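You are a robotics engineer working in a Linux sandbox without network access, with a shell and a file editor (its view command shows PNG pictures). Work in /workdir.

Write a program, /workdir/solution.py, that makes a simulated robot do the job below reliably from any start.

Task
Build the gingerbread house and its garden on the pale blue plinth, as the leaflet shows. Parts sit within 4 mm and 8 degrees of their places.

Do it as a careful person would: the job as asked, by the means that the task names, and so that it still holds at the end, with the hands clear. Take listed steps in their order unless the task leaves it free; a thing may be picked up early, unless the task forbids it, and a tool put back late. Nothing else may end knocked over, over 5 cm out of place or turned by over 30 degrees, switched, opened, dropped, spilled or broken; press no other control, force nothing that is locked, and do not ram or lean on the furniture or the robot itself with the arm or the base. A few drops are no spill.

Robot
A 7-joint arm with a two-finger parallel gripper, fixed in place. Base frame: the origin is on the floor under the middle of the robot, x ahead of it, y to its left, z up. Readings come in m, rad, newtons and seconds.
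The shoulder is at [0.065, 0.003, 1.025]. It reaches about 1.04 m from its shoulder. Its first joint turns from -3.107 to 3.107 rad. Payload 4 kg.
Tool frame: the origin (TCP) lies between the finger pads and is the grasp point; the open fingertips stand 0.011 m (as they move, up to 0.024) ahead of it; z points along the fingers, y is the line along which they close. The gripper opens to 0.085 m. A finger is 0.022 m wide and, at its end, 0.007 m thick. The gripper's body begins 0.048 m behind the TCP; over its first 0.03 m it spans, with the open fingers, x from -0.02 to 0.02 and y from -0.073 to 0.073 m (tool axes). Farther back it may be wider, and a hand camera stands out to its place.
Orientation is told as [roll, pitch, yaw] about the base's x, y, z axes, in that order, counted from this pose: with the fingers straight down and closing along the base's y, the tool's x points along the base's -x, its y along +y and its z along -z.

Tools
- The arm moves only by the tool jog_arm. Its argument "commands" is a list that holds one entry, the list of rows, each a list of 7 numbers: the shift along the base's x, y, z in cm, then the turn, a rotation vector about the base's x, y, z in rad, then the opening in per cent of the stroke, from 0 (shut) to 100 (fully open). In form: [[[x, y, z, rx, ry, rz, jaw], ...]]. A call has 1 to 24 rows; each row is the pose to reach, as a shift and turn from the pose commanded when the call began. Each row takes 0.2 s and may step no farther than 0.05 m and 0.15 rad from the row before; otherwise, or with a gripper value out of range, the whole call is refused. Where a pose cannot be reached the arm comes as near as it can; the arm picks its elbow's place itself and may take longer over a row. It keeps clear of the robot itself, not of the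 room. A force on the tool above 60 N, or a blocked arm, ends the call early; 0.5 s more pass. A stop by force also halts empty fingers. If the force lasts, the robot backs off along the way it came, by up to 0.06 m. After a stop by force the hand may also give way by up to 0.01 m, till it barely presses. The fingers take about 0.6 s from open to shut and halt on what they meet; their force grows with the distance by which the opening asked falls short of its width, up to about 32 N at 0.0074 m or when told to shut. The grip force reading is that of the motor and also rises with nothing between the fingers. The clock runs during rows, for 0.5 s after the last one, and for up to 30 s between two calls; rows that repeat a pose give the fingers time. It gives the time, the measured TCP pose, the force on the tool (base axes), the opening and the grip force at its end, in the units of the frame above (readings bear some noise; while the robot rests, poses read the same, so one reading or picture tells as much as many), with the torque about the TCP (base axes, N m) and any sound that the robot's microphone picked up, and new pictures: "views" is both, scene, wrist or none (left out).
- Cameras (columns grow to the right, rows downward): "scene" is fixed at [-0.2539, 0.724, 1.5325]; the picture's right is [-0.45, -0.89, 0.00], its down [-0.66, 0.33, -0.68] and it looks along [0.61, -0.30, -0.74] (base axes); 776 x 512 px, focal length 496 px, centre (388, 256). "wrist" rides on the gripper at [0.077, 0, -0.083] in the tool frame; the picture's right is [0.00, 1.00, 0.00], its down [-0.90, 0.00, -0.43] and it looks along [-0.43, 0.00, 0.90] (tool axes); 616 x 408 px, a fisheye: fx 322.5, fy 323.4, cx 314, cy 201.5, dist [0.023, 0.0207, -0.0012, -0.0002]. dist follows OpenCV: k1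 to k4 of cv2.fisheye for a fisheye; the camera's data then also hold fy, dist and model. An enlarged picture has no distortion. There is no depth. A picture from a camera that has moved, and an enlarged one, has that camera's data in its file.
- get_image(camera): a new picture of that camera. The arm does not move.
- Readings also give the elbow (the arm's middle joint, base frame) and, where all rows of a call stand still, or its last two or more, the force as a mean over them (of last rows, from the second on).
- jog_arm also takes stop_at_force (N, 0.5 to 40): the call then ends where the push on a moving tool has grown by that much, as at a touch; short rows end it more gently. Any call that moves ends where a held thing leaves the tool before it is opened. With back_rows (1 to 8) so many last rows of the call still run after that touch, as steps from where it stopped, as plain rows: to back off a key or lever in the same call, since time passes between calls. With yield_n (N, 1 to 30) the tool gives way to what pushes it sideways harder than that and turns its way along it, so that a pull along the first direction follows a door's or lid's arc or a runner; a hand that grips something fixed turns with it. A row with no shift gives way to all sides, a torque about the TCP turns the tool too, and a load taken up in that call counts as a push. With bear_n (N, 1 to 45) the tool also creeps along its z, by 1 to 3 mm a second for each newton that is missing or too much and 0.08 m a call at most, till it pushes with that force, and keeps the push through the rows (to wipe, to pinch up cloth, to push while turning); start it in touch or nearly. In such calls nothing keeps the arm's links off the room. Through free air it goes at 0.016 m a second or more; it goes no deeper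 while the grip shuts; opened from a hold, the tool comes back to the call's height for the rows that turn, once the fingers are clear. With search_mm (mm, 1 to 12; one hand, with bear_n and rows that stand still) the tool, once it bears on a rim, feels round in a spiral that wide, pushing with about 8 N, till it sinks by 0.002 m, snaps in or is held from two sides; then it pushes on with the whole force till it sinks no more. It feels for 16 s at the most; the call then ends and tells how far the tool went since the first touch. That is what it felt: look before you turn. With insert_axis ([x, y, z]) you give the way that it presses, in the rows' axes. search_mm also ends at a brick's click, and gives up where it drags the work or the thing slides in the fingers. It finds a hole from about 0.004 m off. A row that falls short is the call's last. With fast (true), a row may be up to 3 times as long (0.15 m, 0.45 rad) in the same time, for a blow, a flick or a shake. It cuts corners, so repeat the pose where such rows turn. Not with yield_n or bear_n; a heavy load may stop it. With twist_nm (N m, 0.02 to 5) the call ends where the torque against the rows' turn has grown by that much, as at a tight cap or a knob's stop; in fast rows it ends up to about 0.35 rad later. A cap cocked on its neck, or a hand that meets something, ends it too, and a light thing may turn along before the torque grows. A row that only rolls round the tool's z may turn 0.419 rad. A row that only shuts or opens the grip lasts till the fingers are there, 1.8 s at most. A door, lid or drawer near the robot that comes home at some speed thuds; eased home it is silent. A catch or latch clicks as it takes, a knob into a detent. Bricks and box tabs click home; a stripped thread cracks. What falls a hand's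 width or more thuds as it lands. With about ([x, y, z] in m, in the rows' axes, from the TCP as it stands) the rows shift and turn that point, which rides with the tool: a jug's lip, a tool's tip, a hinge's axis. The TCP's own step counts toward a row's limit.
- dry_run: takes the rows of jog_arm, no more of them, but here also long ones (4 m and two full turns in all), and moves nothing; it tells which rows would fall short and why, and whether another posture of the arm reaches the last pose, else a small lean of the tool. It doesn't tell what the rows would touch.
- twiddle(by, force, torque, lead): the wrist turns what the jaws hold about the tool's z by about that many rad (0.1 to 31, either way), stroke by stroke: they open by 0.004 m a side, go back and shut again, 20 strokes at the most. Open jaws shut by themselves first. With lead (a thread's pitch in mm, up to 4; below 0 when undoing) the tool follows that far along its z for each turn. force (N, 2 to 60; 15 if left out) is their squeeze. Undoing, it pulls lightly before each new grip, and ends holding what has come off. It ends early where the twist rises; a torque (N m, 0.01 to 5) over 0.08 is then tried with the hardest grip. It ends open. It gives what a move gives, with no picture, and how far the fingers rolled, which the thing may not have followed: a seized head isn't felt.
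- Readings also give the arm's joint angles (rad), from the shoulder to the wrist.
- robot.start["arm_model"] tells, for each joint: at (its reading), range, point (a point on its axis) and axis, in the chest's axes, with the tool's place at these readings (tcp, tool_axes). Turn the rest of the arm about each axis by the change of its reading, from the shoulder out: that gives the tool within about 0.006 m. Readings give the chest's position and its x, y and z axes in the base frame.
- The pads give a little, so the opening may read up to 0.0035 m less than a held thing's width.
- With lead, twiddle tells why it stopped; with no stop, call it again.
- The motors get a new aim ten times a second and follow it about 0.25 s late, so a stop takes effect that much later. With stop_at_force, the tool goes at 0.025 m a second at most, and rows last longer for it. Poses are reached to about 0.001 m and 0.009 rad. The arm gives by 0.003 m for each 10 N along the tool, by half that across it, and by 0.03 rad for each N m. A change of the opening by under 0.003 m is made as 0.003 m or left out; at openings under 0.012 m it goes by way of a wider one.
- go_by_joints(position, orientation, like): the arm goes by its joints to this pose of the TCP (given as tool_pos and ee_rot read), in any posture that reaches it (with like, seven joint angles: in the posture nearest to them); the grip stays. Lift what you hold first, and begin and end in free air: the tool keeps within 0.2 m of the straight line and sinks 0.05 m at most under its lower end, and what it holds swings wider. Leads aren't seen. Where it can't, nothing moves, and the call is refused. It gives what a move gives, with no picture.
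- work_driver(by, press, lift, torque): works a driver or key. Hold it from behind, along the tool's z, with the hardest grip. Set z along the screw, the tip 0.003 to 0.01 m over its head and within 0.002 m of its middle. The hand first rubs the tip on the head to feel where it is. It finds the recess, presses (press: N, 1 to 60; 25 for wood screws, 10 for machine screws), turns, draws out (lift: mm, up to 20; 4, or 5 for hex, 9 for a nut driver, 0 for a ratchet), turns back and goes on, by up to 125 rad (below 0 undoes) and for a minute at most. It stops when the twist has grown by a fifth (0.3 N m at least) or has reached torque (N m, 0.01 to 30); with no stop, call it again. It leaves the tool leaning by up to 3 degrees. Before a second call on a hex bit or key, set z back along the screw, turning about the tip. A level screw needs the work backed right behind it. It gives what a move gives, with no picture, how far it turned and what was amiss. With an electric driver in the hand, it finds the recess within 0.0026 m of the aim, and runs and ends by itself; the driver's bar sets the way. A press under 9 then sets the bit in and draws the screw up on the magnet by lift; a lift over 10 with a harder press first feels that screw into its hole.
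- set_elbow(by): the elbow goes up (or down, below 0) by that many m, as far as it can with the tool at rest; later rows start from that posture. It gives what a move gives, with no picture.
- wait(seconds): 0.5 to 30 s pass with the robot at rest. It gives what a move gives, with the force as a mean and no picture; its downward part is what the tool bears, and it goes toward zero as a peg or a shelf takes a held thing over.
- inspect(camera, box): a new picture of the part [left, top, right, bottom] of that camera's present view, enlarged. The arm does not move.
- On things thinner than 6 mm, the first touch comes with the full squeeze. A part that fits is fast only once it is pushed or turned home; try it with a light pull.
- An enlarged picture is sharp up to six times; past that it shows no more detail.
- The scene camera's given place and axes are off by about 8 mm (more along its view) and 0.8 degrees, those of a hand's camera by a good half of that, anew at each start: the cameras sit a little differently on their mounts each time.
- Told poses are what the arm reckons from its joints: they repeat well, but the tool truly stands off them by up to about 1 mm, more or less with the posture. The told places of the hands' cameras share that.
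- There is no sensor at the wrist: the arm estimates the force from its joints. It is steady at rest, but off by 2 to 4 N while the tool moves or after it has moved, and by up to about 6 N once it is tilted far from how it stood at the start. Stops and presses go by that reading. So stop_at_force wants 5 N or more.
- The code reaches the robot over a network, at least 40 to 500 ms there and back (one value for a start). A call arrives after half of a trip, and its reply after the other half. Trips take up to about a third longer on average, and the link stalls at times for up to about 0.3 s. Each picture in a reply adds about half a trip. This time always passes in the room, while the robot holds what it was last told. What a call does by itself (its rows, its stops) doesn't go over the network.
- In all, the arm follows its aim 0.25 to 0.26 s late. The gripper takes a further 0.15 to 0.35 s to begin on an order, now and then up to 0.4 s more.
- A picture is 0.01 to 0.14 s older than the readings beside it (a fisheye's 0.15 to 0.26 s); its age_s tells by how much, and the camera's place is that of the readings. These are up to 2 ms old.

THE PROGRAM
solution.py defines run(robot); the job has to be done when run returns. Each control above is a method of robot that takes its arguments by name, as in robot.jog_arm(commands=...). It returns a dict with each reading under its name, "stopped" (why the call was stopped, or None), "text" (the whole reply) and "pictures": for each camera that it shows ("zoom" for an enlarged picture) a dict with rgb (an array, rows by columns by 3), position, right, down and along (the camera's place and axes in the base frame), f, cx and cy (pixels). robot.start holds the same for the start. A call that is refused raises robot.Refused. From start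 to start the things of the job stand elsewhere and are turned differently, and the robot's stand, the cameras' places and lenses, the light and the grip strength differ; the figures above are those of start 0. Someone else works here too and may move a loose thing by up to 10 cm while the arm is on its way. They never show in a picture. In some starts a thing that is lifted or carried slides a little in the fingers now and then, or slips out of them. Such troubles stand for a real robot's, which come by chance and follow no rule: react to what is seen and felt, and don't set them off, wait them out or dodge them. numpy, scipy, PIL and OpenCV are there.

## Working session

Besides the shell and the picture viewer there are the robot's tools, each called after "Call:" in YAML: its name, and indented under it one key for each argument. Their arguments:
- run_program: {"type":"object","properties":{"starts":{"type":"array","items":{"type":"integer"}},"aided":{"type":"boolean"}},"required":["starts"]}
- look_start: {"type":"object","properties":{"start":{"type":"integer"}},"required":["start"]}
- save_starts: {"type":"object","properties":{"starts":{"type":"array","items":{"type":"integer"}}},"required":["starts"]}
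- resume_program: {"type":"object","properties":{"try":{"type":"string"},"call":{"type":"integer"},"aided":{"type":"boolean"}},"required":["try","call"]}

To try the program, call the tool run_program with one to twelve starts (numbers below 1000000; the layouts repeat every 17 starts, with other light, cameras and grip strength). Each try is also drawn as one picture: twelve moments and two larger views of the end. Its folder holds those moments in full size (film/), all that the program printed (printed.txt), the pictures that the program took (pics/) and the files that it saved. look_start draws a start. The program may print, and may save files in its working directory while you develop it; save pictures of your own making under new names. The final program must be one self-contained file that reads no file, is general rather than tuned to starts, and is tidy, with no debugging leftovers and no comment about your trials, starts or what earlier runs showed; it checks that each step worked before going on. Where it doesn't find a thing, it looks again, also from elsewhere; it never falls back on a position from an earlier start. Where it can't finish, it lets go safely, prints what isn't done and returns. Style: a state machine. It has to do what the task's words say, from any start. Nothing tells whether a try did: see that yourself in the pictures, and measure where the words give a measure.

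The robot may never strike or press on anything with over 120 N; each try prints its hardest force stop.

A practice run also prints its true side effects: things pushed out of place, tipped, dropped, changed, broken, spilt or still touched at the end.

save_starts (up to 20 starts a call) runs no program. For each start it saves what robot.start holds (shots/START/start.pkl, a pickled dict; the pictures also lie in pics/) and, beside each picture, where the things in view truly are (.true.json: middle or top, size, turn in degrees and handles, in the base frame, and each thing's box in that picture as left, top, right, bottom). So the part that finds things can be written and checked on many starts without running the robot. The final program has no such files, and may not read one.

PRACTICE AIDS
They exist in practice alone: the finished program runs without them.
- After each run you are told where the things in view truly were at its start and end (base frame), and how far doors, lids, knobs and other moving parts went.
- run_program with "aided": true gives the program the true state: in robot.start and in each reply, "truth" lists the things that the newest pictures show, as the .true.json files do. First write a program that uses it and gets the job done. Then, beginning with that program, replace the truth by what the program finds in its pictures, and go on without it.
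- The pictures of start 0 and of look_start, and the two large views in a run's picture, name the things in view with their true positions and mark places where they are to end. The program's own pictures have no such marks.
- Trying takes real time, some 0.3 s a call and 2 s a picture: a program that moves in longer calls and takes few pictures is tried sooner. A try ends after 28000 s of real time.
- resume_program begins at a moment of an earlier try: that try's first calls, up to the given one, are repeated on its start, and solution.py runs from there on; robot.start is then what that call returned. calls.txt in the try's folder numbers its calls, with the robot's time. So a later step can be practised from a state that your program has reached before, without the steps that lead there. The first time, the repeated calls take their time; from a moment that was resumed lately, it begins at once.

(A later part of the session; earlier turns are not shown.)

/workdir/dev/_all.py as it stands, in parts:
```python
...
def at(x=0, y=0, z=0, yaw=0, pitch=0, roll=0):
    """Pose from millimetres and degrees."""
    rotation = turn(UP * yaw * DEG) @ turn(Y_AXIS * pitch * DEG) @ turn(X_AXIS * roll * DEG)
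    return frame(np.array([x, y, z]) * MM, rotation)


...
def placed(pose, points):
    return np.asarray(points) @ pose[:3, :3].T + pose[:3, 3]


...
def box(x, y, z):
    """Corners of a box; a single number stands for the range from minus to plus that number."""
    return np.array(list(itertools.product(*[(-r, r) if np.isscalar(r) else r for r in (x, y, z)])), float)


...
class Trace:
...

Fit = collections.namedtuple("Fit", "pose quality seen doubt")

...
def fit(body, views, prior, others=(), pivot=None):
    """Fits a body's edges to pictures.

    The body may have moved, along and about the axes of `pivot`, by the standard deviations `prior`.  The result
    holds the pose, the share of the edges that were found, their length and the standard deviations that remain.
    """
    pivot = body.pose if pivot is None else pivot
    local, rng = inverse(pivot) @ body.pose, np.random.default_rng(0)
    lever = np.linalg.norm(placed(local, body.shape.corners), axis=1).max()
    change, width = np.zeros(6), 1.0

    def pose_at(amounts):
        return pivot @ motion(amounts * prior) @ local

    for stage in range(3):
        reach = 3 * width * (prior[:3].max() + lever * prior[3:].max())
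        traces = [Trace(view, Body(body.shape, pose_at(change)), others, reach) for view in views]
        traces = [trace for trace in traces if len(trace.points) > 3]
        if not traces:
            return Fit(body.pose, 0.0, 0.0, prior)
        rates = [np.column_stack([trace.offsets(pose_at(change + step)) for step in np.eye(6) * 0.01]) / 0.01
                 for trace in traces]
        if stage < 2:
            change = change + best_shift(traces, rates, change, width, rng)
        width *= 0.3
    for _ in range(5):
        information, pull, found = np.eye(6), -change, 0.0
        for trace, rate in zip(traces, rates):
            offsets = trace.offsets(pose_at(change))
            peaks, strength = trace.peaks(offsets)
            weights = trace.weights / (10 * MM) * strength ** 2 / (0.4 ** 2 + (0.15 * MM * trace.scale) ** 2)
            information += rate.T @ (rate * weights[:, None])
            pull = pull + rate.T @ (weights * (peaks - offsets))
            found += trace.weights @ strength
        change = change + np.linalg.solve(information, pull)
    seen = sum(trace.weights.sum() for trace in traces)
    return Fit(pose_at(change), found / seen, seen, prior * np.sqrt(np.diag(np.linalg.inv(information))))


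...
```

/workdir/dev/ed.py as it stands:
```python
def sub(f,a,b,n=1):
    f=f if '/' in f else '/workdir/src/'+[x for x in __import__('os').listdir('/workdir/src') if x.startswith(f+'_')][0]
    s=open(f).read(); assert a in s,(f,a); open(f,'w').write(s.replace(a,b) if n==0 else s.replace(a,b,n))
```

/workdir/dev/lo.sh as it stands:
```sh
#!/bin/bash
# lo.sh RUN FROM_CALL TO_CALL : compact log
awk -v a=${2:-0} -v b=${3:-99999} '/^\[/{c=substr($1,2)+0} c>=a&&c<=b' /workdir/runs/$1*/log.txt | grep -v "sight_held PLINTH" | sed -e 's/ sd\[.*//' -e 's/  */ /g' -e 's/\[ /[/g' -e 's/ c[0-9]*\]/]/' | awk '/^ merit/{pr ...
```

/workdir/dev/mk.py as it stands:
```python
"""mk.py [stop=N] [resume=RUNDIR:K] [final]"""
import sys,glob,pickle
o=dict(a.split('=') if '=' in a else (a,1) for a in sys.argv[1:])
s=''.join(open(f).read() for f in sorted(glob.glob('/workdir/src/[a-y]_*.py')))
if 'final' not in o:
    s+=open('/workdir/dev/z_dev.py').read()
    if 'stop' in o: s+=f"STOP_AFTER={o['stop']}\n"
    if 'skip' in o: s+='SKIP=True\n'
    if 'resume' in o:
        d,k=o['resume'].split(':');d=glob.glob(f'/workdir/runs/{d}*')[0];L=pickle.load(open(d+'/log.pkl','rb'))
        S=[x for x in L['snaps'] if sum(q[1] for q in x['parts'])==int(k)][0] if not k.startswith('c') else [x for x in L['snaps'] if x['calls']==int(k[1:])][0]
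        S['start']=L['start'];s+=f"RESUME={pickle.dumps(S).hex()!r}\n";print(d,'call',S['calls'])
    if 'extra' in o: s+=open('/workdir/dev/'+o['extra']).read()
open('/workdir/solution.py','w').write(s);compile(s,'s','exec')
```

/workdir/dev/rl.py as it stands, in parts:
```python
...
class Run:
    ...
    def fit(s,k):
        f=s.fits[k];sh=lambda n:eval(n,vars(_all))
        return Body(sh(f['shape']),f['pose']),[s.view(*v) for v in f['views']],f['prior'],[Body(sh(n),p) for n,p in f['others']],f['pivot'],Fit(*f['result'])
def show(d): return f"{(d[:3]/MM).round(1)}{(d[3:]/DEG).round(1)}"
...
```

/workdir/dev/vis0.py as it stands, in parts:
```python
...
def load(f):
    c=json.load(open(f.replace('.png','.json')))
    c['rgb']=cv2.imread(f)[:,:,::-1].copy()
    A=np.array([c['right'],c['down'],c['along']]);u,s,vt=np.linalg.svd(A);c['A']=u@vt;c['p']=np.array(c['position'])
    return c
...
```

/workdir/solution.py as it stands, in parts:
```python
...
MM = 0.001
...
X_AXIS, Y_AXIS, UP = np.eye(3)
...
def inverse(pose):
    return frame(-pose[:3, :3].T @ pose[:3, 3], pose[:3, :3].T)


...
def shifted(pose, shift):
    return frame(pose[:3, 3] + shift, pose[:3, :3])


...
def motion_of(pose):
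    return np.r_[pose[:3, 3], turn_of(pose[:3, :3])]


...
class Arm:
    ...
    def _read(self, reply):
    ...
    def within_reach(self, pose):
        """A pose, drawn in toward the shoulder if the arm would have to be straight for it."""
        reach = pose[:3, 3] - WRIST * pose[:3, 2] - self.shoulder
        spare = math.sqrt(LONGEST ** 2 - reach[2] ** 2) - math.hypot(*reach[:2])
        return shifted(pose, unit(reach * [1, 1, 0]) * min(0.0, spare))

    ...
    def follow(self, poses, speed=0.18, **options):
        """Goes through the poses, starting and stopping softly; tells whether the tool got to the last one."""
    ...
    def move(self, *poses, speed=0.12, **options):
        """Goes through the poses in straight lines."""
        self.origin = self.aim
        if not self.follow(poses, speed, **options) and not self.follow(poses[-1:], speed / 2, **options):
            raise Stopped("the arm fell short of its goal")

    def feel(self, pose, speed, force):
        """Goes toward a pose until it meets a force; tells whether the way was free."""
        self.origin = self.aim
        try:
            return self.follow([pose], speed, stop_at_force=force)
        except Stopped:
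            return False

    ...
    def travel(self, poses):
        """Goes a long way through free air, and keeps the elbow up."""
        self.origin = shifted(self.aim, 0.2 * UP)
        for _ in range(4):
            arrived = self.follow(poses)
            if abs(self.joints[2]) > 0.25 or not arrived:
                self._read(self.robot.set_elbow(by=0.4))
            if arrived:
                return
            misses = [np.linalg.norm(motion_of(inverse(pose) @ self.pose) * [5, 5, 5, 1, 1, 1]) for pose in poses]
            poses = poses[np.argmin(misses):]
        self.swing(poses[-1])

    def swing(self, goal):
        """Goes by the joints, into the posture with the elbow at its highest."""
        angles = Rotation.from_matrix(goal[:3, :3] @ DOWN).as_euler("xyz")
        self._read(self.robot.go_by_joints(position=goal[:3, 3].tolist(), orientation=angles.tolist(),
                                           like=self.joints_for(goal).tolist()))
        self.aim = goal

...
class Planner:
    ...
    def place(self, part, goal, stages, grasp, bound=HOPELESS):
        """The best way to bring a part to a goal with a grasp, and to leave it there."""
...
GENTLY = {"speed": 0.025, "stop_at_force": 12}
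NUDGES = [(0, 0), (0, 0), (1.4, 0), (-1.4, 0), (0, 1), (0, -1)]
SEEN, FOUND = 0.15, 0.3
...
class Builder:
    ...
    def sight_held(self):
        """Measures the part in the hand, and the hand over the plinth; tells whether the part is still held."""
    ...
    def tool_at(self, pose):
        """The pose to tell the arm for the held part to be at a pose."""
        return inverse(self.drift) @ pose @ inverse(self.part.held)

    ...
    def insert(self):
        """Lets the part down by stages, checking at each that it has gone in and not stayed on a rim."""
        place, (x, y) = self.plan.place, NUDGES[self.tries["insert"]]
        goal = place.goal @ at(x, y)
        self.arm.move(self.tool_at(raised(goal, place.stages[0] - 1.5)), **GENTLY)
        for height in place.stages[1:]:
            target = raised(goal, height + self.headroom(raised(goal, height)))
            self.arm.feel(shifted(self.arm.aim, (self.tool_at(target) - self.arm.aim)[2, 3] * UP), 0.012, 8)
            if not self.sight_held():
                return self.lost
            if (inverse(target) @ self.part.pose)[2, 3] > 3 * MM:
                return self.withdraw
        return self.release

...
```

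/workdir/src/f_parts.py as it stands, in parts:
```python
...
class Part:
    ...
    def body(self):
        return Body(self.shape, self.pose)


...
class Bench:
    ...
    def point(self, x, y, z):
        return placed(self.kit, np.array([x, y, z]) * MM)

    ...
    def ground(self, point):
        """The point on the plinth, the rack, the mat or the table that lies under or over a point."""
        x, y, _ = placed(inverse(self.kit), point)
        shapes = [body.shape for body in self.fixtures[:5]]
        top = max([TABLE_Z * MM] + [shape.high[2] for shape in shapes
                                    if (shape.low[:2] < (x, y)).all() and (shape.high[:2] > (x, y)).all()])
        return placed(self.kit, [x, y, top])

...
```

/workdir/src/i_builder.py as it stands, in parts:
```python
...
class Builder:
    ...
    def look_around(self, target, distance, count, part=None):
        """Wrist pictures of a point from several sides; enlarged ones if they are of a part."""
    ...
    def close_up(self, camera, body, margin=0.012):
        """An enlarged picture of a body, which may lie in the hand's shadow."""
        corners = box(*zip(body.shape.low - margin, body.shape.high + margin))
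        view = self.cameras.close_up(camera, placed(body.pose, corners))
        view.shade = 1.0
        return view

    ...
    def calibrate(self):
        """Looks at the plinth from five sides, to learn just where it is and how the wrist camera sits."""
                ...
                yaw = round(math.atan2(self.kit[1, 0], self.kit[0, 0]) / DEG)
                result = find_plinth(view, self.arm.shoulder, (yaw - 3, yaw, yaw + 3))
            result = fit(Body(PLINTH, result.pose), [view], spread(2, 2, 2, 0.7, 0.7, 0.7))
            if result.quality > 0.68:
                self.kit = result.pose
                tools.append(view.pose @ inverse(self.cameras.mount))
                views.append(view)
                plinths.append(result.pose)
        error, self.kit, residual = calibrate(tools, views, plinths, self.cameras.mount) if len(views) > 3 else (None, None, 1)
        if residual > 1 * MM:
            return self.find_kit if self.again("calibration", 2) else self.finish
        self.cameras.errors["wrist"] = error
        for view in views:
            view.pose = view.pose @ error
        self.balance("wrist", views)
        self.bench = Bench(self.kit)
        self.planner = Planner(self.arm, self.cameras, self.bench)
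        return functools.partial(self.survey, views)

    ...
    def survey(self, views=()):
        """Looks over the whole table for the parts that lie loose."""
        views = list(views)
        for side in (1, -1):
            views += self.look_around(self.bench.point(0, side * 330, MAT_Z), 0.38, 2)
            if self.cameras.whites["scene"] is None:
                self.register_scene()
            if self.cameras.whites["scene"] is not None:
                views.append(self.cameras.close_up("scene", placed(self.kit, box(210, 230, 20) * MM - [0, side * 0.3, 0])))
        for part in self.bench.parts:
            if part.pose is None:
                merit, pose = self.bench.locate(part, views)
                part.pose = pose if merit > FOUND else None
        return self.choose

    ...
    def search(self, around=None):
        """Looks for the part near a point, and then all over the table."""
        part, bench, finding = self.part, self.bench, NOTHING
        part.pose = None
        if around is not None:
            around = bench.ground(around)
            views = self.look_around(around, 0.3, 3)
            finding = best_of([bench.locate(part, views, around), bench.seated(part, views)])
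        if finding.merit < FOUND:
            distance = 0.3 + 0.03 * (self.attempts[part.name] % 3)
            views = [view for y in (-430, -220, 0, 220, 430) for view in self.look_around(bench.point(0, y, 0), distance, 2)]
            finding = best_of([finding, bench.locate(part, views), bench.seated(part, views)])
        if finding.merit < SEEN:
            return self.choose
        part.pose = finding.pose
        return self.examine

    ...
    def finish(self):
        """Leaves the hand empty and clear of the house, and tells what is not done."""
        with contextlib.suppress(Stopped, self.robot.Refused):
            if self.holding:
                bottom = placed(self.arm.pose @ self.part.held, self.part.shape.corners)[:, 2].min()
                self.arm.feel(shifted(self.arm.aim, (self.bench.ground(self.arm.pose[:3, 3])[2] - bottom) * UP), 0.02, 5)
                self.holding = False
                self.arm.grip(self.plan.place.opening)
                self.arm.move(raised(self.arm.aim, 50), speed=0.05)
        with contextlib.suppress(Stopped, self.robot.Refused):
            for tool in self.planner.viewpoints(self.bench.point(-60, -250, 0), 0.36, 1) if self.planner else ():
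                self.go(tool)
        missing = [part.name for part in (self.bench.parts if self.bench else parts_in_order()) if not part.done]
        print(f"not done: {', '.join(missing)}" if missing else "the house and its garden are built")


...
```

```bash
cd /workdir; ls runs | tr '\n' ' '; echo; grep -H "left the fingers" runs/*/printed.txt | cut -c1-120; echo; grep -H "\] search" runs/*/log.txt | cut -c1-90; bash dev/lo.sh 023_start34 600 665 150
```

```text
002_start12 003_start12 004_start12 005_start12 006_start12 007_start12 008_start12 009_start12 010_start12 011_start12 012_start0 012_start1 013_start19 013_start20 013_start21 013_start22 013_start23 013_start24 013_start25 013_start27 014_start12 015_start0 015_start12 015_start19 016_start0 016_start19 016_start21 017_start12 017_start19 017_start20 017_start21 017_start23 017_start25 018_start26 018_start28 018_start30 018_start31 019_start17 019_start18 019_start22 019_start24 019_start27 019_start28 019_start32 019_start33 020_start34 020_start35 020_start36 020_start38 020_start40 020_start41 021_start34 021_start36 022_start34 023_start34 023_start35 023_start36 023_start38 023_start40 023_start41 
runs/015_start0/printed.txt:the chimney has left the fingers
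runs/015_start19/printed.txt:the door gable has left the fingers
runs/017_start12/printed.txt:the right roof panel has left the fingers
runs/017_start19/printed.txt:the left roof panel has left the fingers
runs/017_start19/printed.txt:the right roof panel has left the fingers
runs/017_start21/printed.txt:the left roof panel has left the fingers
runs/023_start40/printed.txt:the chimney has left the fingers

runs/015_start0/log.txt:[384 t520 c43] search chimney w35.7 g0.1 F[ 0.  1. -2.] 
runs/015_start12/log.txt:[619 t969 c58] search door w15.7 g0.0 F[ 0. -2. -0.] 
runs/015_start12/log.txt:[670 t1066 c59] search door w15.7 g0.1 F[-1.  0.  1.] 
runs/015_start12/log.txt:[706 t1135 c60] search door w15.7 g0.1 F[ 0. -2.  0.] 
runs/015_start12/log.txt:[746 t1215 c60] search door w15.7 g0.0 F[-1.  1.  1.] 
runs/015_start19/log.txt:[68 t129 c28] search door gable w20.0 g0.1 F[ 0. -0. -1.] 
runs/015_start19/log.txt:[118 t216 c32] search door gable w20.0 g0.0 F[0. 0. 1.] 
runs/015_start19/log.txt:[153 t283 c34] search door gable w20.0 g0.0 F[-0. -0.  2.] 
runs/015_start19/log.txt:[189 t351 c37] search door gable w20.0 g0.1 F[-0.  1.  1.] 
runs/015_start19/log.txt:[226 t421 c40] search door gable w20.0 g0.0 F[ 0. -0.  0.] 
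runs/017_start12/log.txt:[294 t495 c53] search right roof panel w31.1 g0.2 F[ 0. -0. -2.] 
runs/017_start12/log.txt:[625 t1010 c79] search door w19.6 g0.0 F[-2. -1. -0.] 
runs/017_start12/log.txt:[677 t1110 c82] search door w19.6 g0.1 F[-0.  1.  1.] 
runs/017_start12/log.txt:[1139 t1906 c134] search left fence w15.7 g0.0 F[0. 1. 2.] 
runs/017_start19/log.txt:[411 t574 c49] search left roof panel w30.8 g0.1 F[-0. -1. -1.] 
runs/017_start19/log.txt:[631 t904 c60] search right roof panel w31.6 g0.0 F[ 1. -0.  0.] 
runs/017_start19/log.txt:[714 t1030 c64] search right roof panel w30.8 g0.1 F[ 1.  2. -3.]
runs/017_start19/log.txt:[856 t1264 c75] search ridge roll w22.7 g0.0 F[ 0. -1.  0.] 
runs/017_start19/log.txt:[871 t1290 c77] search ridge roll w22.7 g0.0 F[1. 1. 0.] 
runs/017_start19/log.txt:[921 t1380 c81] search ridge roll w22.7 g0.0 F[ 1. -0.  1.] 
runs/017_start19/log.txt:[1111 t1689 c94] search right dark tree half w16.0 g0.1 F[ 1. -1.
runs/017_start19/log.txt:[1315 t1987 c107] search left light tree half w15.6 g0.1 F[ 2. -0
runs/017_start19/log.txt:[1504 t2270 c121] search door w20.0 g0.0 F[ 1. -1. -2.] 
runs/017_start19/log.txt:[1553 t2357 c123] search door w20.0 g0.1 F[ 1. -0. -0.] 
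runs/017_start19/log.txt:[1660 t2524 c127] search figure w16.0 g0.1 F[ 1. -0. -1.] 
runs/017_start21/log.txt:[243 t336 c45] search left roof panel w30.8 g0.1 F[ 1. -1. -1.] 
runs/017_start21/log.txt:[622 t802 c75] search door w20.1 g0.1 F[ 0. -1. -2.] 
runs/017_start21/log.txt:[671 t877 c77] search door w20.1 g0.0 F[-1. -2.  1.] 
runs/017_start23/log.txt:[518 t666 c59] search door w19.6 g0.0 F[1. 1. 2.] 
runs/017_start23/log.txt:[570 t748 c61] search door w19.6 g0.0 F[0. 0. 3.] 
runs/018_start26/log.txt:[160 t281 c47] search chimney w22.7 g4.9 F[ 1.  1. -1.] 
runs/018_start26/log.txt:[231 t409 c67] search purple gumdrop w31.2 g0.1 F[ 2.  2. -3.] 
runs/018_start26/log.txt:[311 t534 c74] search right candy stick w10.0 g3.0 F[ 2. -1. -2.]
runs/018_start31/log.txt:[269 t547 c50] search purple gumdrop w16.0 g0.7 F[ 1. -1. -2.] 
runs/018_start31/log.txt:[324 t660 c56] search purple gumdrop w16.0 g0.7 F[ 0. -2.  1.] 
runs/018_start31/log.txt:[380 t776 c63] search purple gumdrop w16.0 g0.4 F[ 0. -0.  1.] 
runs/023_start40/log.txt:[334 t598 c50] search chimney w44.8 g0.0 F[-1.  0.  0.] 

[610 t874] release w6.7 g3.3 F[1. -1. 3.] off[-1.8 0.1 0.7][-0.6 2.7 0.1] done=False
[612 t880] check w15.9 g0.1 F[1. -1. -1.] off[0. 0. 0.][0. 0. 0.] done=False
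 fit165 confirm FIGURE m0.70 d[-1. -0.3 1.6][-0. -0.2 -0.2]
[615 t881] choose figure w15.9 g0.0 F[1. -2. -1.] off[-1. -0.3 1.6][-0. -0.2 -0.2] done=True
[615 t881] examine orange gumdrop w15.9 g0.0 F[1. -2. -1.] 
 fit166 examine ORANGE_GUMDROP m0.66 d[-3. -1.2 0.1][-1.7 4.4 1. ]
[623 t896] reach orange gumdrop w15.9 g0.0 F[1. 0. 0.] 
 fit167 sight_part ORANGE_GUMDROP m0.59 d[-0.1 -0. 0.2][-0.1 0. -0. ]
[628 t918] grip w30.8 g0.0 F[-1. 0. 2.] plan 4.4 g1.4 pk2.5 z[0.8 0. -0.6] x[0.6 0. 0.8] -> z[0.1 -0.6 -0.8] x[-0.2 0.8 -0.6] r2 False
 fit168 sight_part ORANGE_GUMDROP m0.62 d[-0.1 0.2 -0. ][1. 0. 0.]
 ask 16.8 -> 17.5/1.6
 ask 16.6 -> 17.5/2.8
[633 t924] lift w17.5 g2.8 F[-1. 0. 5.] 
[634 t927] carry w17.5 g2.0 F[-2. 1. 0.] 
[637 t936] approach w17.5 g2.5 F[-0. -0. -0.] 
 fit169 sight_held ORANGE_GUMDROP m0.43 d[-0.1 0.7 0. ][0.1 -0.4 0.3]
[642 t941] align w17.5 g2.5 F[-0. -0. 0.] off[-0.2 1. 36.9][0.2 -0.3 0.4] done=False
 fit170 sight_held ORANGE_GUMDROP m0.41 d[-0.5 0.4 0.6][0.2 -0. 0.1]
[645 t942] insert w17.5 g2.4 F[-0. -0. 1.] off[-0.7 0.9 12.4][0.4 -0.3 0.3] done=False
 fit171 sight_held ORANGE_GUMDROP m0.33 d[-1.1 0.2 1.5][-0.1 -0.3 0.1]
[650 t948] release w17.5 g2.5 F[0. -1. 4.] off[-1.3 0.1 2.2][-0.3 -0.6 -0. ] done=False
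[652 t953] choose orange gumdrop w27.3 g0.1 F[-0. -1. -1.] off[0. 0. 0.][0. 0. 0.] done=False
[652 t953] examine orange gumdrop w27.3 g0.1 F[-0. -1. -1.] 
 SHORT [-0.001 0. 0.001 -0.005 0.002 -0.067] [0.73 1.51 1.95 1.42 1.58 -1.98 -3.06] [0.14 0.76 0. 1.4 -0.02 1. -0.76]
 SHORT [-0.001 0.001 -0. 0.006 0.001 -0.058] [0.73 1.49 1.92 1.44 1.6 -1.96 -3.06] [0.13 0.75 0. 1.41 -0.03 0.99 -0.76]
 SHORT [-0.001 0.003 0.001 0.004 0.002 -0.049] [0.74 1.49 1.91 1.44 1.61 -1.94 -3.06] [0.13 0.75 0. 1.42 -0.02 0.99 -0.77]
 SHORT [-0.002 0.005 0.001 0.003 0.004 -0.049] [0.71 1.56 2.03 1.45 1.52 -2.05 -3.06] [0.13 0.75 0. 1.43 -0.02 0.98 -0.77]
 fit172 examine ORANGE_GUMDROP m0.70 d[-0.2 -0.6 2.2][0.1 -0.2 0.2]
```

```bash
cd /workdir; sed -n 622,668p runs/023_start34/calls.txt | cut -c1-150; bash dev/lo.sh 023_start34 652 760 150 | grep -v "^ fit" | cut -c1-150
```

```text
622 896.4 s jog_arm
623 896.6 s inspect
624 910.7 s jog_arm
625 913.9 s set_elbow
626 914.9 s jog_arm
627 915.1 s inspect
628 918.2 s jog_arm
629 919.1 s jog_arm
630 919.4 s inspect
631 921.1 s jog_arm
632 922.8 s jog_arm
633 924.4 s jog_arm
634 926.9 s jog_arm
635 930.6 s jog_arm
636 934.4 s jog_arm
637 936.0 s set_elbow
638 936.9 s jog_arm
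639 937.1 s inspect
640 937.5 s inspect
641 939.4 s jog_arm
642 941.1 s jog_arm
643 942.1 s jog_arm
644 942.3 s inspect
645 942.7 s inspect
646 944.5 s jog_arm
647 946.7 s jog_arm
648 947.6 s jog_arm
649 947.8 s inspect
650 948.2 s inspect
651 950.0 s jog_arm
652 952.7 s jog_arm
653 955.9 s jog_arm
654 958.1 s set_elbow
655 959.0 s jog_arm
656 959.2 s inspect
657 962.9 s jog_arm
658 966.7 s jog_arm
659 967.9 s set_elbow
660 969.4 s jog_arm
661 970.6 s set_elbow
662 971.9 s jog_arm
663 973.0 s set_elbow
664 974.1 s jog_arm
665 975.6 s set_elbow
666 988.7 s go_by_joints
667 989.6 s jog_arm
668 989.8 s inspect

[652 t953] choose orange gumdrop w27.3 g0.1 F[-0. -1. -1.] off[0. 0. 0.][0. 0. 0.] done=False
[652 t953] examine orange gumdrop w27.3 g0.1 F[-0. -1. -1.] 
 SHORT [-0.001 0. 0.001 -0.005 0.002 -0.067] [0.73 1.51 1.95 1.42 1.58 -1.98 -3.06] [0.14 0.76 0. 1.4 -0.02 1. -0.76]
 SHORT [-0.001 0.001 -0. 0.006 0.001 -0.058] [0.73 1.49 1.92 1.44 1.6 -1.96 -3.06] [0.13 0.75 0. 1.41 -0.03 0.99 -0.76]
 SHORT [-0.001 0.003 0.001 0.004 0.002 -0.049] [0.74 1.49 1.91 1.44 1.61 -1.94 -3.06] [0.13 0.75 0. 1.42 -0.02 0.99 -0.77]
 SHORT [-0.002 0.005 0.001 0.003 0.004 -0.049] [0.71 1.56 2.03 1.45 1.52 -2.05 -3.06] [0.13 0.75 0. 1.43 -0.02 0.98 -0.77]
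[668 t990] reach orange gumdrop w27.3 g0.0 F[0. -1. 0.] 
[672 t999] grip w31.3 g0.0 F[-1. -0. 2.] plan 0.9 g0.2 pk0.0 z[-0.2 0.1 -1. ] x[0.8 -0.5 -0.2] -> z[0.2 0.1 -1. ] x[-0.8 -0.5 -0.2] r2 True
 ask 16.8 -> 17.5/2.2
 ask 16.6 -> 17.5/2.5
[677 t1006] lift w17.5 g2.5 F[-1. -0. 2.] 
[678 t1008] carry w17.5 g2.7 F[-2. 0. -1.] 
[681 t1016] approach w17.5 g3.4 F[-1. 1. 1.] 
[687 t1022] align w17.5 g2.7 F[0. 1. 2.] off[-1.6 1. 43.1][0.3 0.4 0.2] done=False
[691 t1022] insert w17.5 g2.6 F[0. 1. 2.] off[-0.5 0.5 17.8][-0.1 -0.5 0.2] done=False
[697 t1028] release w17.5 g2.4 F[1. -0. 2.] off[-1.1 0.2 8.8][-0. -0.4 -0.2] done=False
[699 t1034] check w27.3 g0.1 F[-1. 0. 0.] off[0. 0. 0.][0. 0. 0.] done=False
[702 t1035] choose orange gumdrop w27.3 g0.0 F[-1. 0. 0.] off[0.4 0.4 2.4][-0.1 0.4 -0. ] done=True
[702 t1035] examine purple gumdrop w27.3 g0.0 F[-1. 0. 0.] 
[710 t1049] reach purple gumdrop w27.3 g0.1 F[-0. -1. 1.] 
[716 t1068] grip w31.3 g0.1 F[-0. 0. 3.] plan 1.2 g0.2 pk0.4 z[0.2 -0. -1. ] x[-1. 0.1 -0.2] -> z[0.1 0.2 -1. ] x[-0.5 -0.8 -0.2] r2 True
 ask 16.8 -> 17.5/1.2
 ask 16.6 -> 17.5/1.8
 ask 16.6 -> 17.5/2.4
[723 t1078] lift w17.5 g2.4 F[-0. 0. 3.] 
[724 t1080] carry w17.5 g1.8 F[-0. -0. 0.] 
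[728 t1096] approach w17.5 g2.4 F[-1. 1. 0.] 
[734 t1101] align w17.5 g1.7 F[-0. 1. 2.] off[0.9 0.4 42.8][-0.4 0.3 0. ] done=False
[738 t1102] insert w17.5 g2.7 F[-0. 1. 2.] off[0.9 0.3 17.8][-0.2 -0.1 -0.1] done=False
[744 t1108] release w17.5 g2.3 F[-0. 1. 2.] off[0.1 0.3 7.5][-0.1 0.3 0.1] done=False
[746 t1113] check w27.3 g0.1 F[-1. 2. -0.] off[0. 0. 0.][0. 0. 0.] done=False
[749 t1114] choose purple gumdrop w27.3 g0.1 F[-1. 2. 0.] off[-0.6 -0.1 2.6][0.1 0. 0. ] done=True
[749 t1114] reach right candy stick w27.3 g0.1 F[-1. 2. 0.] 
[753 t1124] grip w23.2 g0.0 F[0. -0. 2.] plan 0.0 g0.0 pk0.0 z[-0. -0. -1.] x[1. -0.3 -0. ] -> z[-0. -0. -1.] x[1. 0. 0.] r2 True
 ask 8.0 -> 10.0/14.6
[756 t1128] lift w10.0 g14.6 F[1. 0. 2.] 
[757 t1130] carry w10.0 g14.8 F[-1. 0. 1.] 
[758 t1133] approach w10.0 g14.7 F[-2. 1. 0.] 
```

```bash
cd /workdir; cat > dev/t27.py <<'E'
from rl import *
for d in sorted(glob.glob('/workdir/runs/023*'))+sorted(glob.glob('/workdir/runs/020*')):
    L=pickle.load(open(d+'/log.pkl','rb'))
    z=np.array([v['elbow'][2] for v in L['views']]);w=np.array([v['shoulder'][2] for v in L['views']])
    print(os.path.basename(d),'min elbow z',z.min().round(3),'sh',w[0].round(3),'n<1.1',(z<1.1).sum(),[ (v['call'],v['state']) for v in L['views'] if v['elbow'][2]<w[0]+0.06][:6])
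E
cd dev; python t27.py
```

```text
023_start34 min elbow z 1.134 sh 1.025 n<1.1 0 []
023_start35 min elbow z 1.134 sh 1.025 n<1.1 0 []
023_start36 min elbow z 1.107 sh 1.025 n<1.1 0 []
023_start38 min elbow z 1.156 sh 1.025 n<1.1 0 []
023_start40 min elbow z 1.113 sh 1.025 n<1.1 0 []
023_start41 min elbow z 1.117 sh 1.025 n<1.1 0 []
020_start34 min elbow z 1.134 sh 1.025 n<1.1 0 []
020_start35 min elbow z 1.133 sh 1.025 n<1.1 0 []
020_start36 min elbow z 1.117 sh 1.025 n<1.1 0 []
020_start38 min elbow z 1.152 sh 1.025 n<1.1 0 []
020_start40 min elbow z 1.112 sh 1.025 n<1.1 0 []
020_start41 min elbow z 1.115 sh 1.025 n<1.1 0 []
```

```bash
cd /workdir; bash dev/lo.sh 023_start34 758 785 170; echo; bash dev/lo.sh 023_start40 300 400 150 | grep -v "^ fit" ; cat dev/ed.py
```

```text
[758 t1133] approach w10.0 g14.7 F[-2. 1. 0.] 
 fit195 sight_held CANDY m0.39 d[0.9 0.3 1.1][-0.1 0.2 -0. ]
[764 t1139] align w10.0 g14.3 F[-0. 0. 1.] off[0.8 0.4 43.2][-0.1 0.3 -0.1] done=False
 fit197 sight_held CANDY m0.21 d[0.4 0.2 0.3][0.1 -0.1 -0. ]
[768 t1140] insert w10.0 g14.7 F[-0. 0. 1.] off[0.9 0.3 17. ][0. 0.1 -0.1] done=False
 SHORT [0.001 -0. -0.004 0. -0.002 0.001] [0.76 0.7 -0.13 1.73 0.12 0.72 -0.17] [0.85 0.69 0. 1.74 -0. 0.72 -0.06]
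 fit199 sight_held CANDY m0.19 d[-1. -0.1 -2.7][0.1 9.2 -0.1]
 fit201 sight_held CANDY m0.06 d[-0.1 0.3 0. ][0.2 -0.2 0. ]
[779 t1150] release w10.0 g14.1 F[-1. -1. 5.] off[-0.7 -0. -2.2][0.1 9.2 -0. ] done=False
[781 t1156] check w19.2 g0.1 F[0. -0. 0.] off[0. 0. 0.][0. 0. 0.] done=False
 fit202 confirm CANDY m0.38 d[0.3 0.3 1.1][-0.1 -0.4 -0. ]
[784 t1157] choose right candy stick w19.2 g0.0 F[0. -0. 0.] off[0.3 0.3 1.1][-0.1 -0.4 -0. ] done=True
[784 t1157] reach left candy stick w19.2 g0.0 F[0. -0. 0.] 
 fit203 sight_part CANDY m0.52 d[-1. 0.7 0.1][0. -0.4 -0. ]


[305 t538] release w11.5 g3.4 F[1. 0. 1.] off[-0.2 0.2 2. ][-0. -0.6 0. ] done=False
[307 t545] check w22.4 g0.0 F[0. -0. -0.] off[0. 0. 0.][0. 0. 0.] done=False
[310 t546] choose ridge roll w22.4 g0.0 F[0. -0. -0.] off[0.1 -0.5 1.3][-0.1 0.2 0.1] done=True
[310 t546] examine chimney w22.4 g0.0 F[0. -0. -0.] 
[318 t563] reach chimney w22.4 g0.1 F[1. 0. -0.] 
[323 t579] grip w49.6 g0.0 F[0. -0. 0.] plan 3.0 g3.0 pk0.0 z[-0. -0. -1.] x[-0.3 -1. 0. ] -> z[-0. 0. -1.] x[-0.7 -0.7 -0. ] r2 False
 ask 34.5 -> 36.1/3.4
 ask 34.0 -> 36.1/5.3
[328 t587] lift w36.1 g5.3 F[0. -0. 0.] 
 STOPPED jog_arm stopped in row 9: the held thing left the tool; the commanded pose is [0.6474, -0.0984, 0.7846] [0.3, 0.1, 0.1] 0.0336 0.0
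[332 t591] lost w33.6 g0.0 F[0. 0. 0.] 
[334 t598] search chimney w44.8 g0.0 F[-1. 0. 0.] 
 locate chimney m0.65 [-164. -445. -11.] up[-0. 1. 0.] x[1. -0.2 -0. ]
 seated chimney m0.00 
[347 t624] examine chimney w44.8 g0.2 F[0. 1. 0.] 
 at_rest chimney m0.57 [-164. -445. -12.] up[0. 1. 0.] x[1. -0.2 0. ]
 seated chimney m0.00 
[356 t645] reach chimney w44.8 g0.1 F[0. 1. 0.] 
[360 t658] grip w48.7 g0.1 F[-1. 1. 1.] plan 3.0 g3.0 pk0.0 z[0. -0. -1.] x[-0.2 -1. 0. ] -> z[-0. 0. -1.] x[-0.7 -0.7 -0. ] r2 False
 ask 34.5 -> 36.1/3.2
 ask 34.0 -> 36.1/5.5
[365 t666] lift w36.1 g5.5 F[-1. 1. 1.] 
[366 t669] carry w36.1 g5.6 F[1. 0. -0.] 
[367 t672] approach w36.1 g5.7 F[-0. 0. 1.] 
[372 t679] align w36.1 g4.9 F[-0. 0. 0.] off[0.5 -37.1 0.9][1.4 -0.2 -0.2] done=False
[375 t680] insert w36.1 g5.6 F[-0. 0. 0.] off[0.6 -11.9 -0.1][-0.1 -0.5 -0.2] done=False
[380 t687] release w35.6 g5.3 F[-1. -1. 4.] off[0. -1.3 -0.3][0.9 0. -0.1] done=False
[382 t694] choose chimney w45.6 g0.1 F[-1. -0. 0.] off[0. 0. 0.][0. 0. 0.] done=False
[382 t694] examine chimney w45.6 g0.1 F[-1. -0. 0.] 
 at_rest chimney m0.56 [45. -221. -5.] up[0. 1. 0.] x[0.7 -0.7 0. ]
 seated chimney m0.00 
[390 t708] reach chimney w45.6 g0.0 F[0. 0. 1.] 
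[395 t724] grip w49.6 g0.0 F[-0. -1. -0.] plan 4.1 g2.5 pk0.5 z[0.5 0.5 -0.7] x[-0.5 -0.5 -0.7] -> z[0.7 -0. -0.7] x[0.7 -0. 0.7] r2 True
 ask 34.5 -> 36.4/4.1
 ask 34.0 -> 36.4/5.3
[400 t732] lift w36.4 g5.3 F[-0. -1. -0.] 
def sub(f,a,b,n=1):
    f=f if '/' in f else '/workdir/src/'+[x for x in __import__('os').listdir('/workdir/src') if x.startswith(f+'_')][0]
    s=open(f).read(); assert a in s,(f,a); open(f,'w').write(s.replace(a,b) if n==0 else s.replace(a,b,n))
```

```bash
cd /workdir; cat > /tmp/e1.py <<'E'
import sys;sys.path.insert(0,'/workdir/dev')
from ed import sub
sub('i','NUDGES = [(0, 0), (0, 0), (1.4, 0), (-1.4, 0), (0, 1), (0, -1)]','NUDGES = [(0, 0), (0, 0), (0, -0.9), (0, 0.9), (1.4, 0), (-1.4, 0)]')
sub('i','''            self.arm.feel(shifted(self.arm.aim, (self.tool_at(target) - self.arm.aim)[2, 3] * UP), 0.012, 8)
            if not self.sight_held():
                return self.lost
            if (inverse(target) @ self.part.pose)[2, 3] > 3 * MM:
                return self.withdraw
''','''            tool = shifted(self.arm.aim, (self.tool_at(target) - self.arm.aim)[2, 3] * UP)
            self.arm.feel(tool, 0.012, 8)
            if not self.sight_held():
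                return self.lost
            held_back = height != place.stages[-1] and (self.arm.pose - tool)[2, 3] > 3 * MM
            if held_back or (inverse(target) @ self.part.pose)[2, 3] > 3 * MM:
                return self.withdraw
''')
sub('e','''        """Goes a long way through free air, and keeps the elbow up."""
        self.origin = shifted(self.aim, 0.2 * UP)
        for _ in range(4):
            arrived = self.follow(poses)
            if abs(self.joints[2]) > 0.25 or not arrived:
                self._read(self.robot.set_elbow(by=0.4))
            if arrived:
                return
            misses = [np.linalg.norm(motion_of(inverse(pose) @ self.pose) * [5, 5, 5, 1, 1, 1]) for pose in poses]
            poses = poses[np.argmin(misses):]
        self.swing(poses[-1])
''','''        """Goes a long way through free air with the elbow up; an arm that has wound itself up unwinds high above."""
        self.origin = shifted(self.aim, 0.2 * UP)
        for _ in range(3):
            arrived = self.follow(poses)
            if abs(self.joints[2]) > 0.25 or not arrived:
                self._read(self.robot.set_elbow(by=0.4))
            if arrived and abs(self.joints[2]) < 1.2:
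                return
            misses = [np.linalg.norm(motion_of(inverse(pose) @ self.pose) * [5, 5, 5, 1, 1, 1]) for pose in poses]
            poses = poses[np.argmin(misses):]
        self.follow([self.aloft(self.aim)])
        self.swing(self.aloft(poses[-1]))
        self.move(poses[-1])

    def aloft(self, pose):
        """A pose, lifted to the height of the shoulder."""
        return self.within_reach(shifted(pose, max(0.0, self.shoulder[2] - pose[2, 3]) * UP))
''')
E
python /tmp/e1.py; python dev/mk.py final; awk 'length>120{print FILENAME": "FNR": "length}' src/*.py; python -m pyflakes solution.py 2>&1 | head; python - <<'E'
import ast,re,collections
s=open('/workdir/solution.py').read();t=ast.parse(s)
names=set()
for n in ast.walk(t):
    if isinstance(n,(ast.FunctionDef,ast.ClassDef)): names.add(n.name)
    if isinstance(n,ast.Name) and isinstance(n.ctx,ast.Store): names.add(n.id)
    if isinstance(n,ast.Attribute) and isinstance(n.ctx,ast.Store): names.add(n.attr)
    if isinstance(n,ast.alias): names.add(n.name)
print([n for n in names if len(re.findall(r'\b'+re.escape(n)+r'\b',s))<2])
E
grep -n "\.seen\|\.doubt" src/*.py; grep -rn "table.*z\|TABLE" shots/*/ -l | head -2; python - <<'E'
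import pickle,glob
for d in sorted(glob.glob('/workdir/runs/0[12]*/log.pkl')):
    try:
        L=pickle.load(open(d,'rb'));k=L['snaps'][-1]['kit'];print(d.split('/')[-2],k[:3,3].round(3),end=' | ')
    except Exception as e: pass
E
```

```text
src/i_builder.py: 127: 127
src/i_builder.py: 159: 123
src/i_builder.py: 191: 125
src/i_builder.py: 436: 121
python3.13: No module named pyflakes
['numpy']
014_start12 [0.5   0.12  0.743] | 015_start0 [0.41  0.438 0.743] | 015_start12 [0.5   0.12  0.742] | 015_start19 [0.375 0.474 0.743] | 016_start0 [0.41  0.438 0.743] | 016_start19 [0.375 0.474 0.743] | 016_start21 [0.34  0.438 0.743] | 017_start12 [0.5   0.12  0.742] | 017_start19 [0.375 0.474 0.743] | 017_start20 [0.375 0.331 0.743] | 017_start21 [0.34  0.438 0.743] | 017_start23 [0.444 0.333 0.744] | 017_start25 [0.375 0.474 0.743] | 018_start26 [0.41  0.296 0.743] | 018_start28 [0.446 0.332 0.743] | 018_start30 [0.411 0.438 0.743] | 018_start31 [0.5   0.12  0.743] | 019_start17 [0.41  0.438 0.743] | 019_start18 [0.41  0.438 0.743] | 019_start22 [0.5   0.12  0.743] | 019_start24 [0.375 0.473 0.743] | 019_start27 [0.41  0.367 0.743] | 019_start28 [0.446 0.332 0.746] | 019_start32 [0.375 0.334 0.742] | 019_start33 [0.34  0.437 0.743] | 020_start34 [0.411 0.439 0.742] | 020_start35 [0.41  0.438 0.743] | 020_start36 [0.374 0.473 0.743] | 020_start38 [0.339 0.438 0.743] | 020_start40 [0.446 0.332 0.743] | 020_start41 [0.375 0.474 0.743] | 021_start34 [0.411 0.439 0.743] | 021_start36 [0.374 0.473 0.744] | 022_start34 [0.411 0.439 0.742] | 023_start34 [0.411 0.439 0.742] | 023_start35 [0.41  0.438 0.743] | 023_start36 [0.374 0.473 0.743] | 023_start38 [0.339 0.438 0.744] | 023_start40 [0.446 0.332 0.743] | 023_start41 [0.375 0.474 0.743] | 
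```

```bash
cd /workdir; cat > /tmp/e2.py <<'E'
import sys;sys.path.insert(0,'/workdir/dev')
from ed import sub
sub('c','Fit = collections.namedtuple("Fit", "pose quality seen doubt")','Fit = collections.namedtuple("Fit", "pose quality")')
sub('c','holds the pose, the share of the edges that were found, their length and the standard deviations that remain.','holds the pose and the share of the edges that were found.')
sub('c','return Fit(body.pose, 0.0, 0.0, prior)','return Fit(body.pose, 0.0)')
sub('c','''    seen = sum(trace.weights.sum() for trace in traces)
    return Fit(pose_at(change), found / seen, seen, prior * np.sqrt(np.diag(np.linalg.inv(information))))''','''    return Fit(pose_at(change), found / sum(trace.weights.sum() for trace in traces))''')
sub('i','''        error, self.kit, residual = calibrate(tools, views, plinths, self.cameras.mount) if len(views) > 3 else (None, None, 1)
        if residual > 1 * MM:
''','''        residual = math.inf
        if len(views) > 3:
            error, self.kit, residual = calibrate(tools, views, plinths, self.cameras.mount)
        if residual > 1 * MM:
''')
sub('i','''                views.append(self.cameras.close_up("scene", placed(self.kit, box(210, 230, 20) * MM - [0, side * 0.3, 0])))
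''','''                far_side = self.kit @ at(y=-side * 300)
                views.append(self.cameras.close_up("scene", placed(far_side, box(210, 230, 20) * MM)))
''')
sub('i','''            views = [view for y in (-430, -220, 0, 220, 430) for view in self.look_around(bench.point(0, y, 0), distance, 2)]
''','''            views = [view for y in (-430, -220, 0, 220, 430)
                     for view in self.look_around(bench.point(0, y, 0), distance, 2)]
''')
sub('i','''                self.arm.feel(shifted(self.arm.aim, (self.bench.ground(self.arm.pose[:3, 3])[2] - bottom) * UP), 0.02, 5)
''','''                drop = bottom - self.bench.ground(self.arm.pose[:3, 3])[2]
                self.arm.feel(shifted(self.arm.aim, -drop * UP), 0.02, 5)
''')
sub('/workdir/dev/rl.py',"Fit(*f['result'])","Fit(*f['result'][:2])")
E
python /tmp/e2.py; awk 'length>120{print FILENAME": "FNR": "length}' src/*.py; python dev/mk.py
```

```text
(no output)
```

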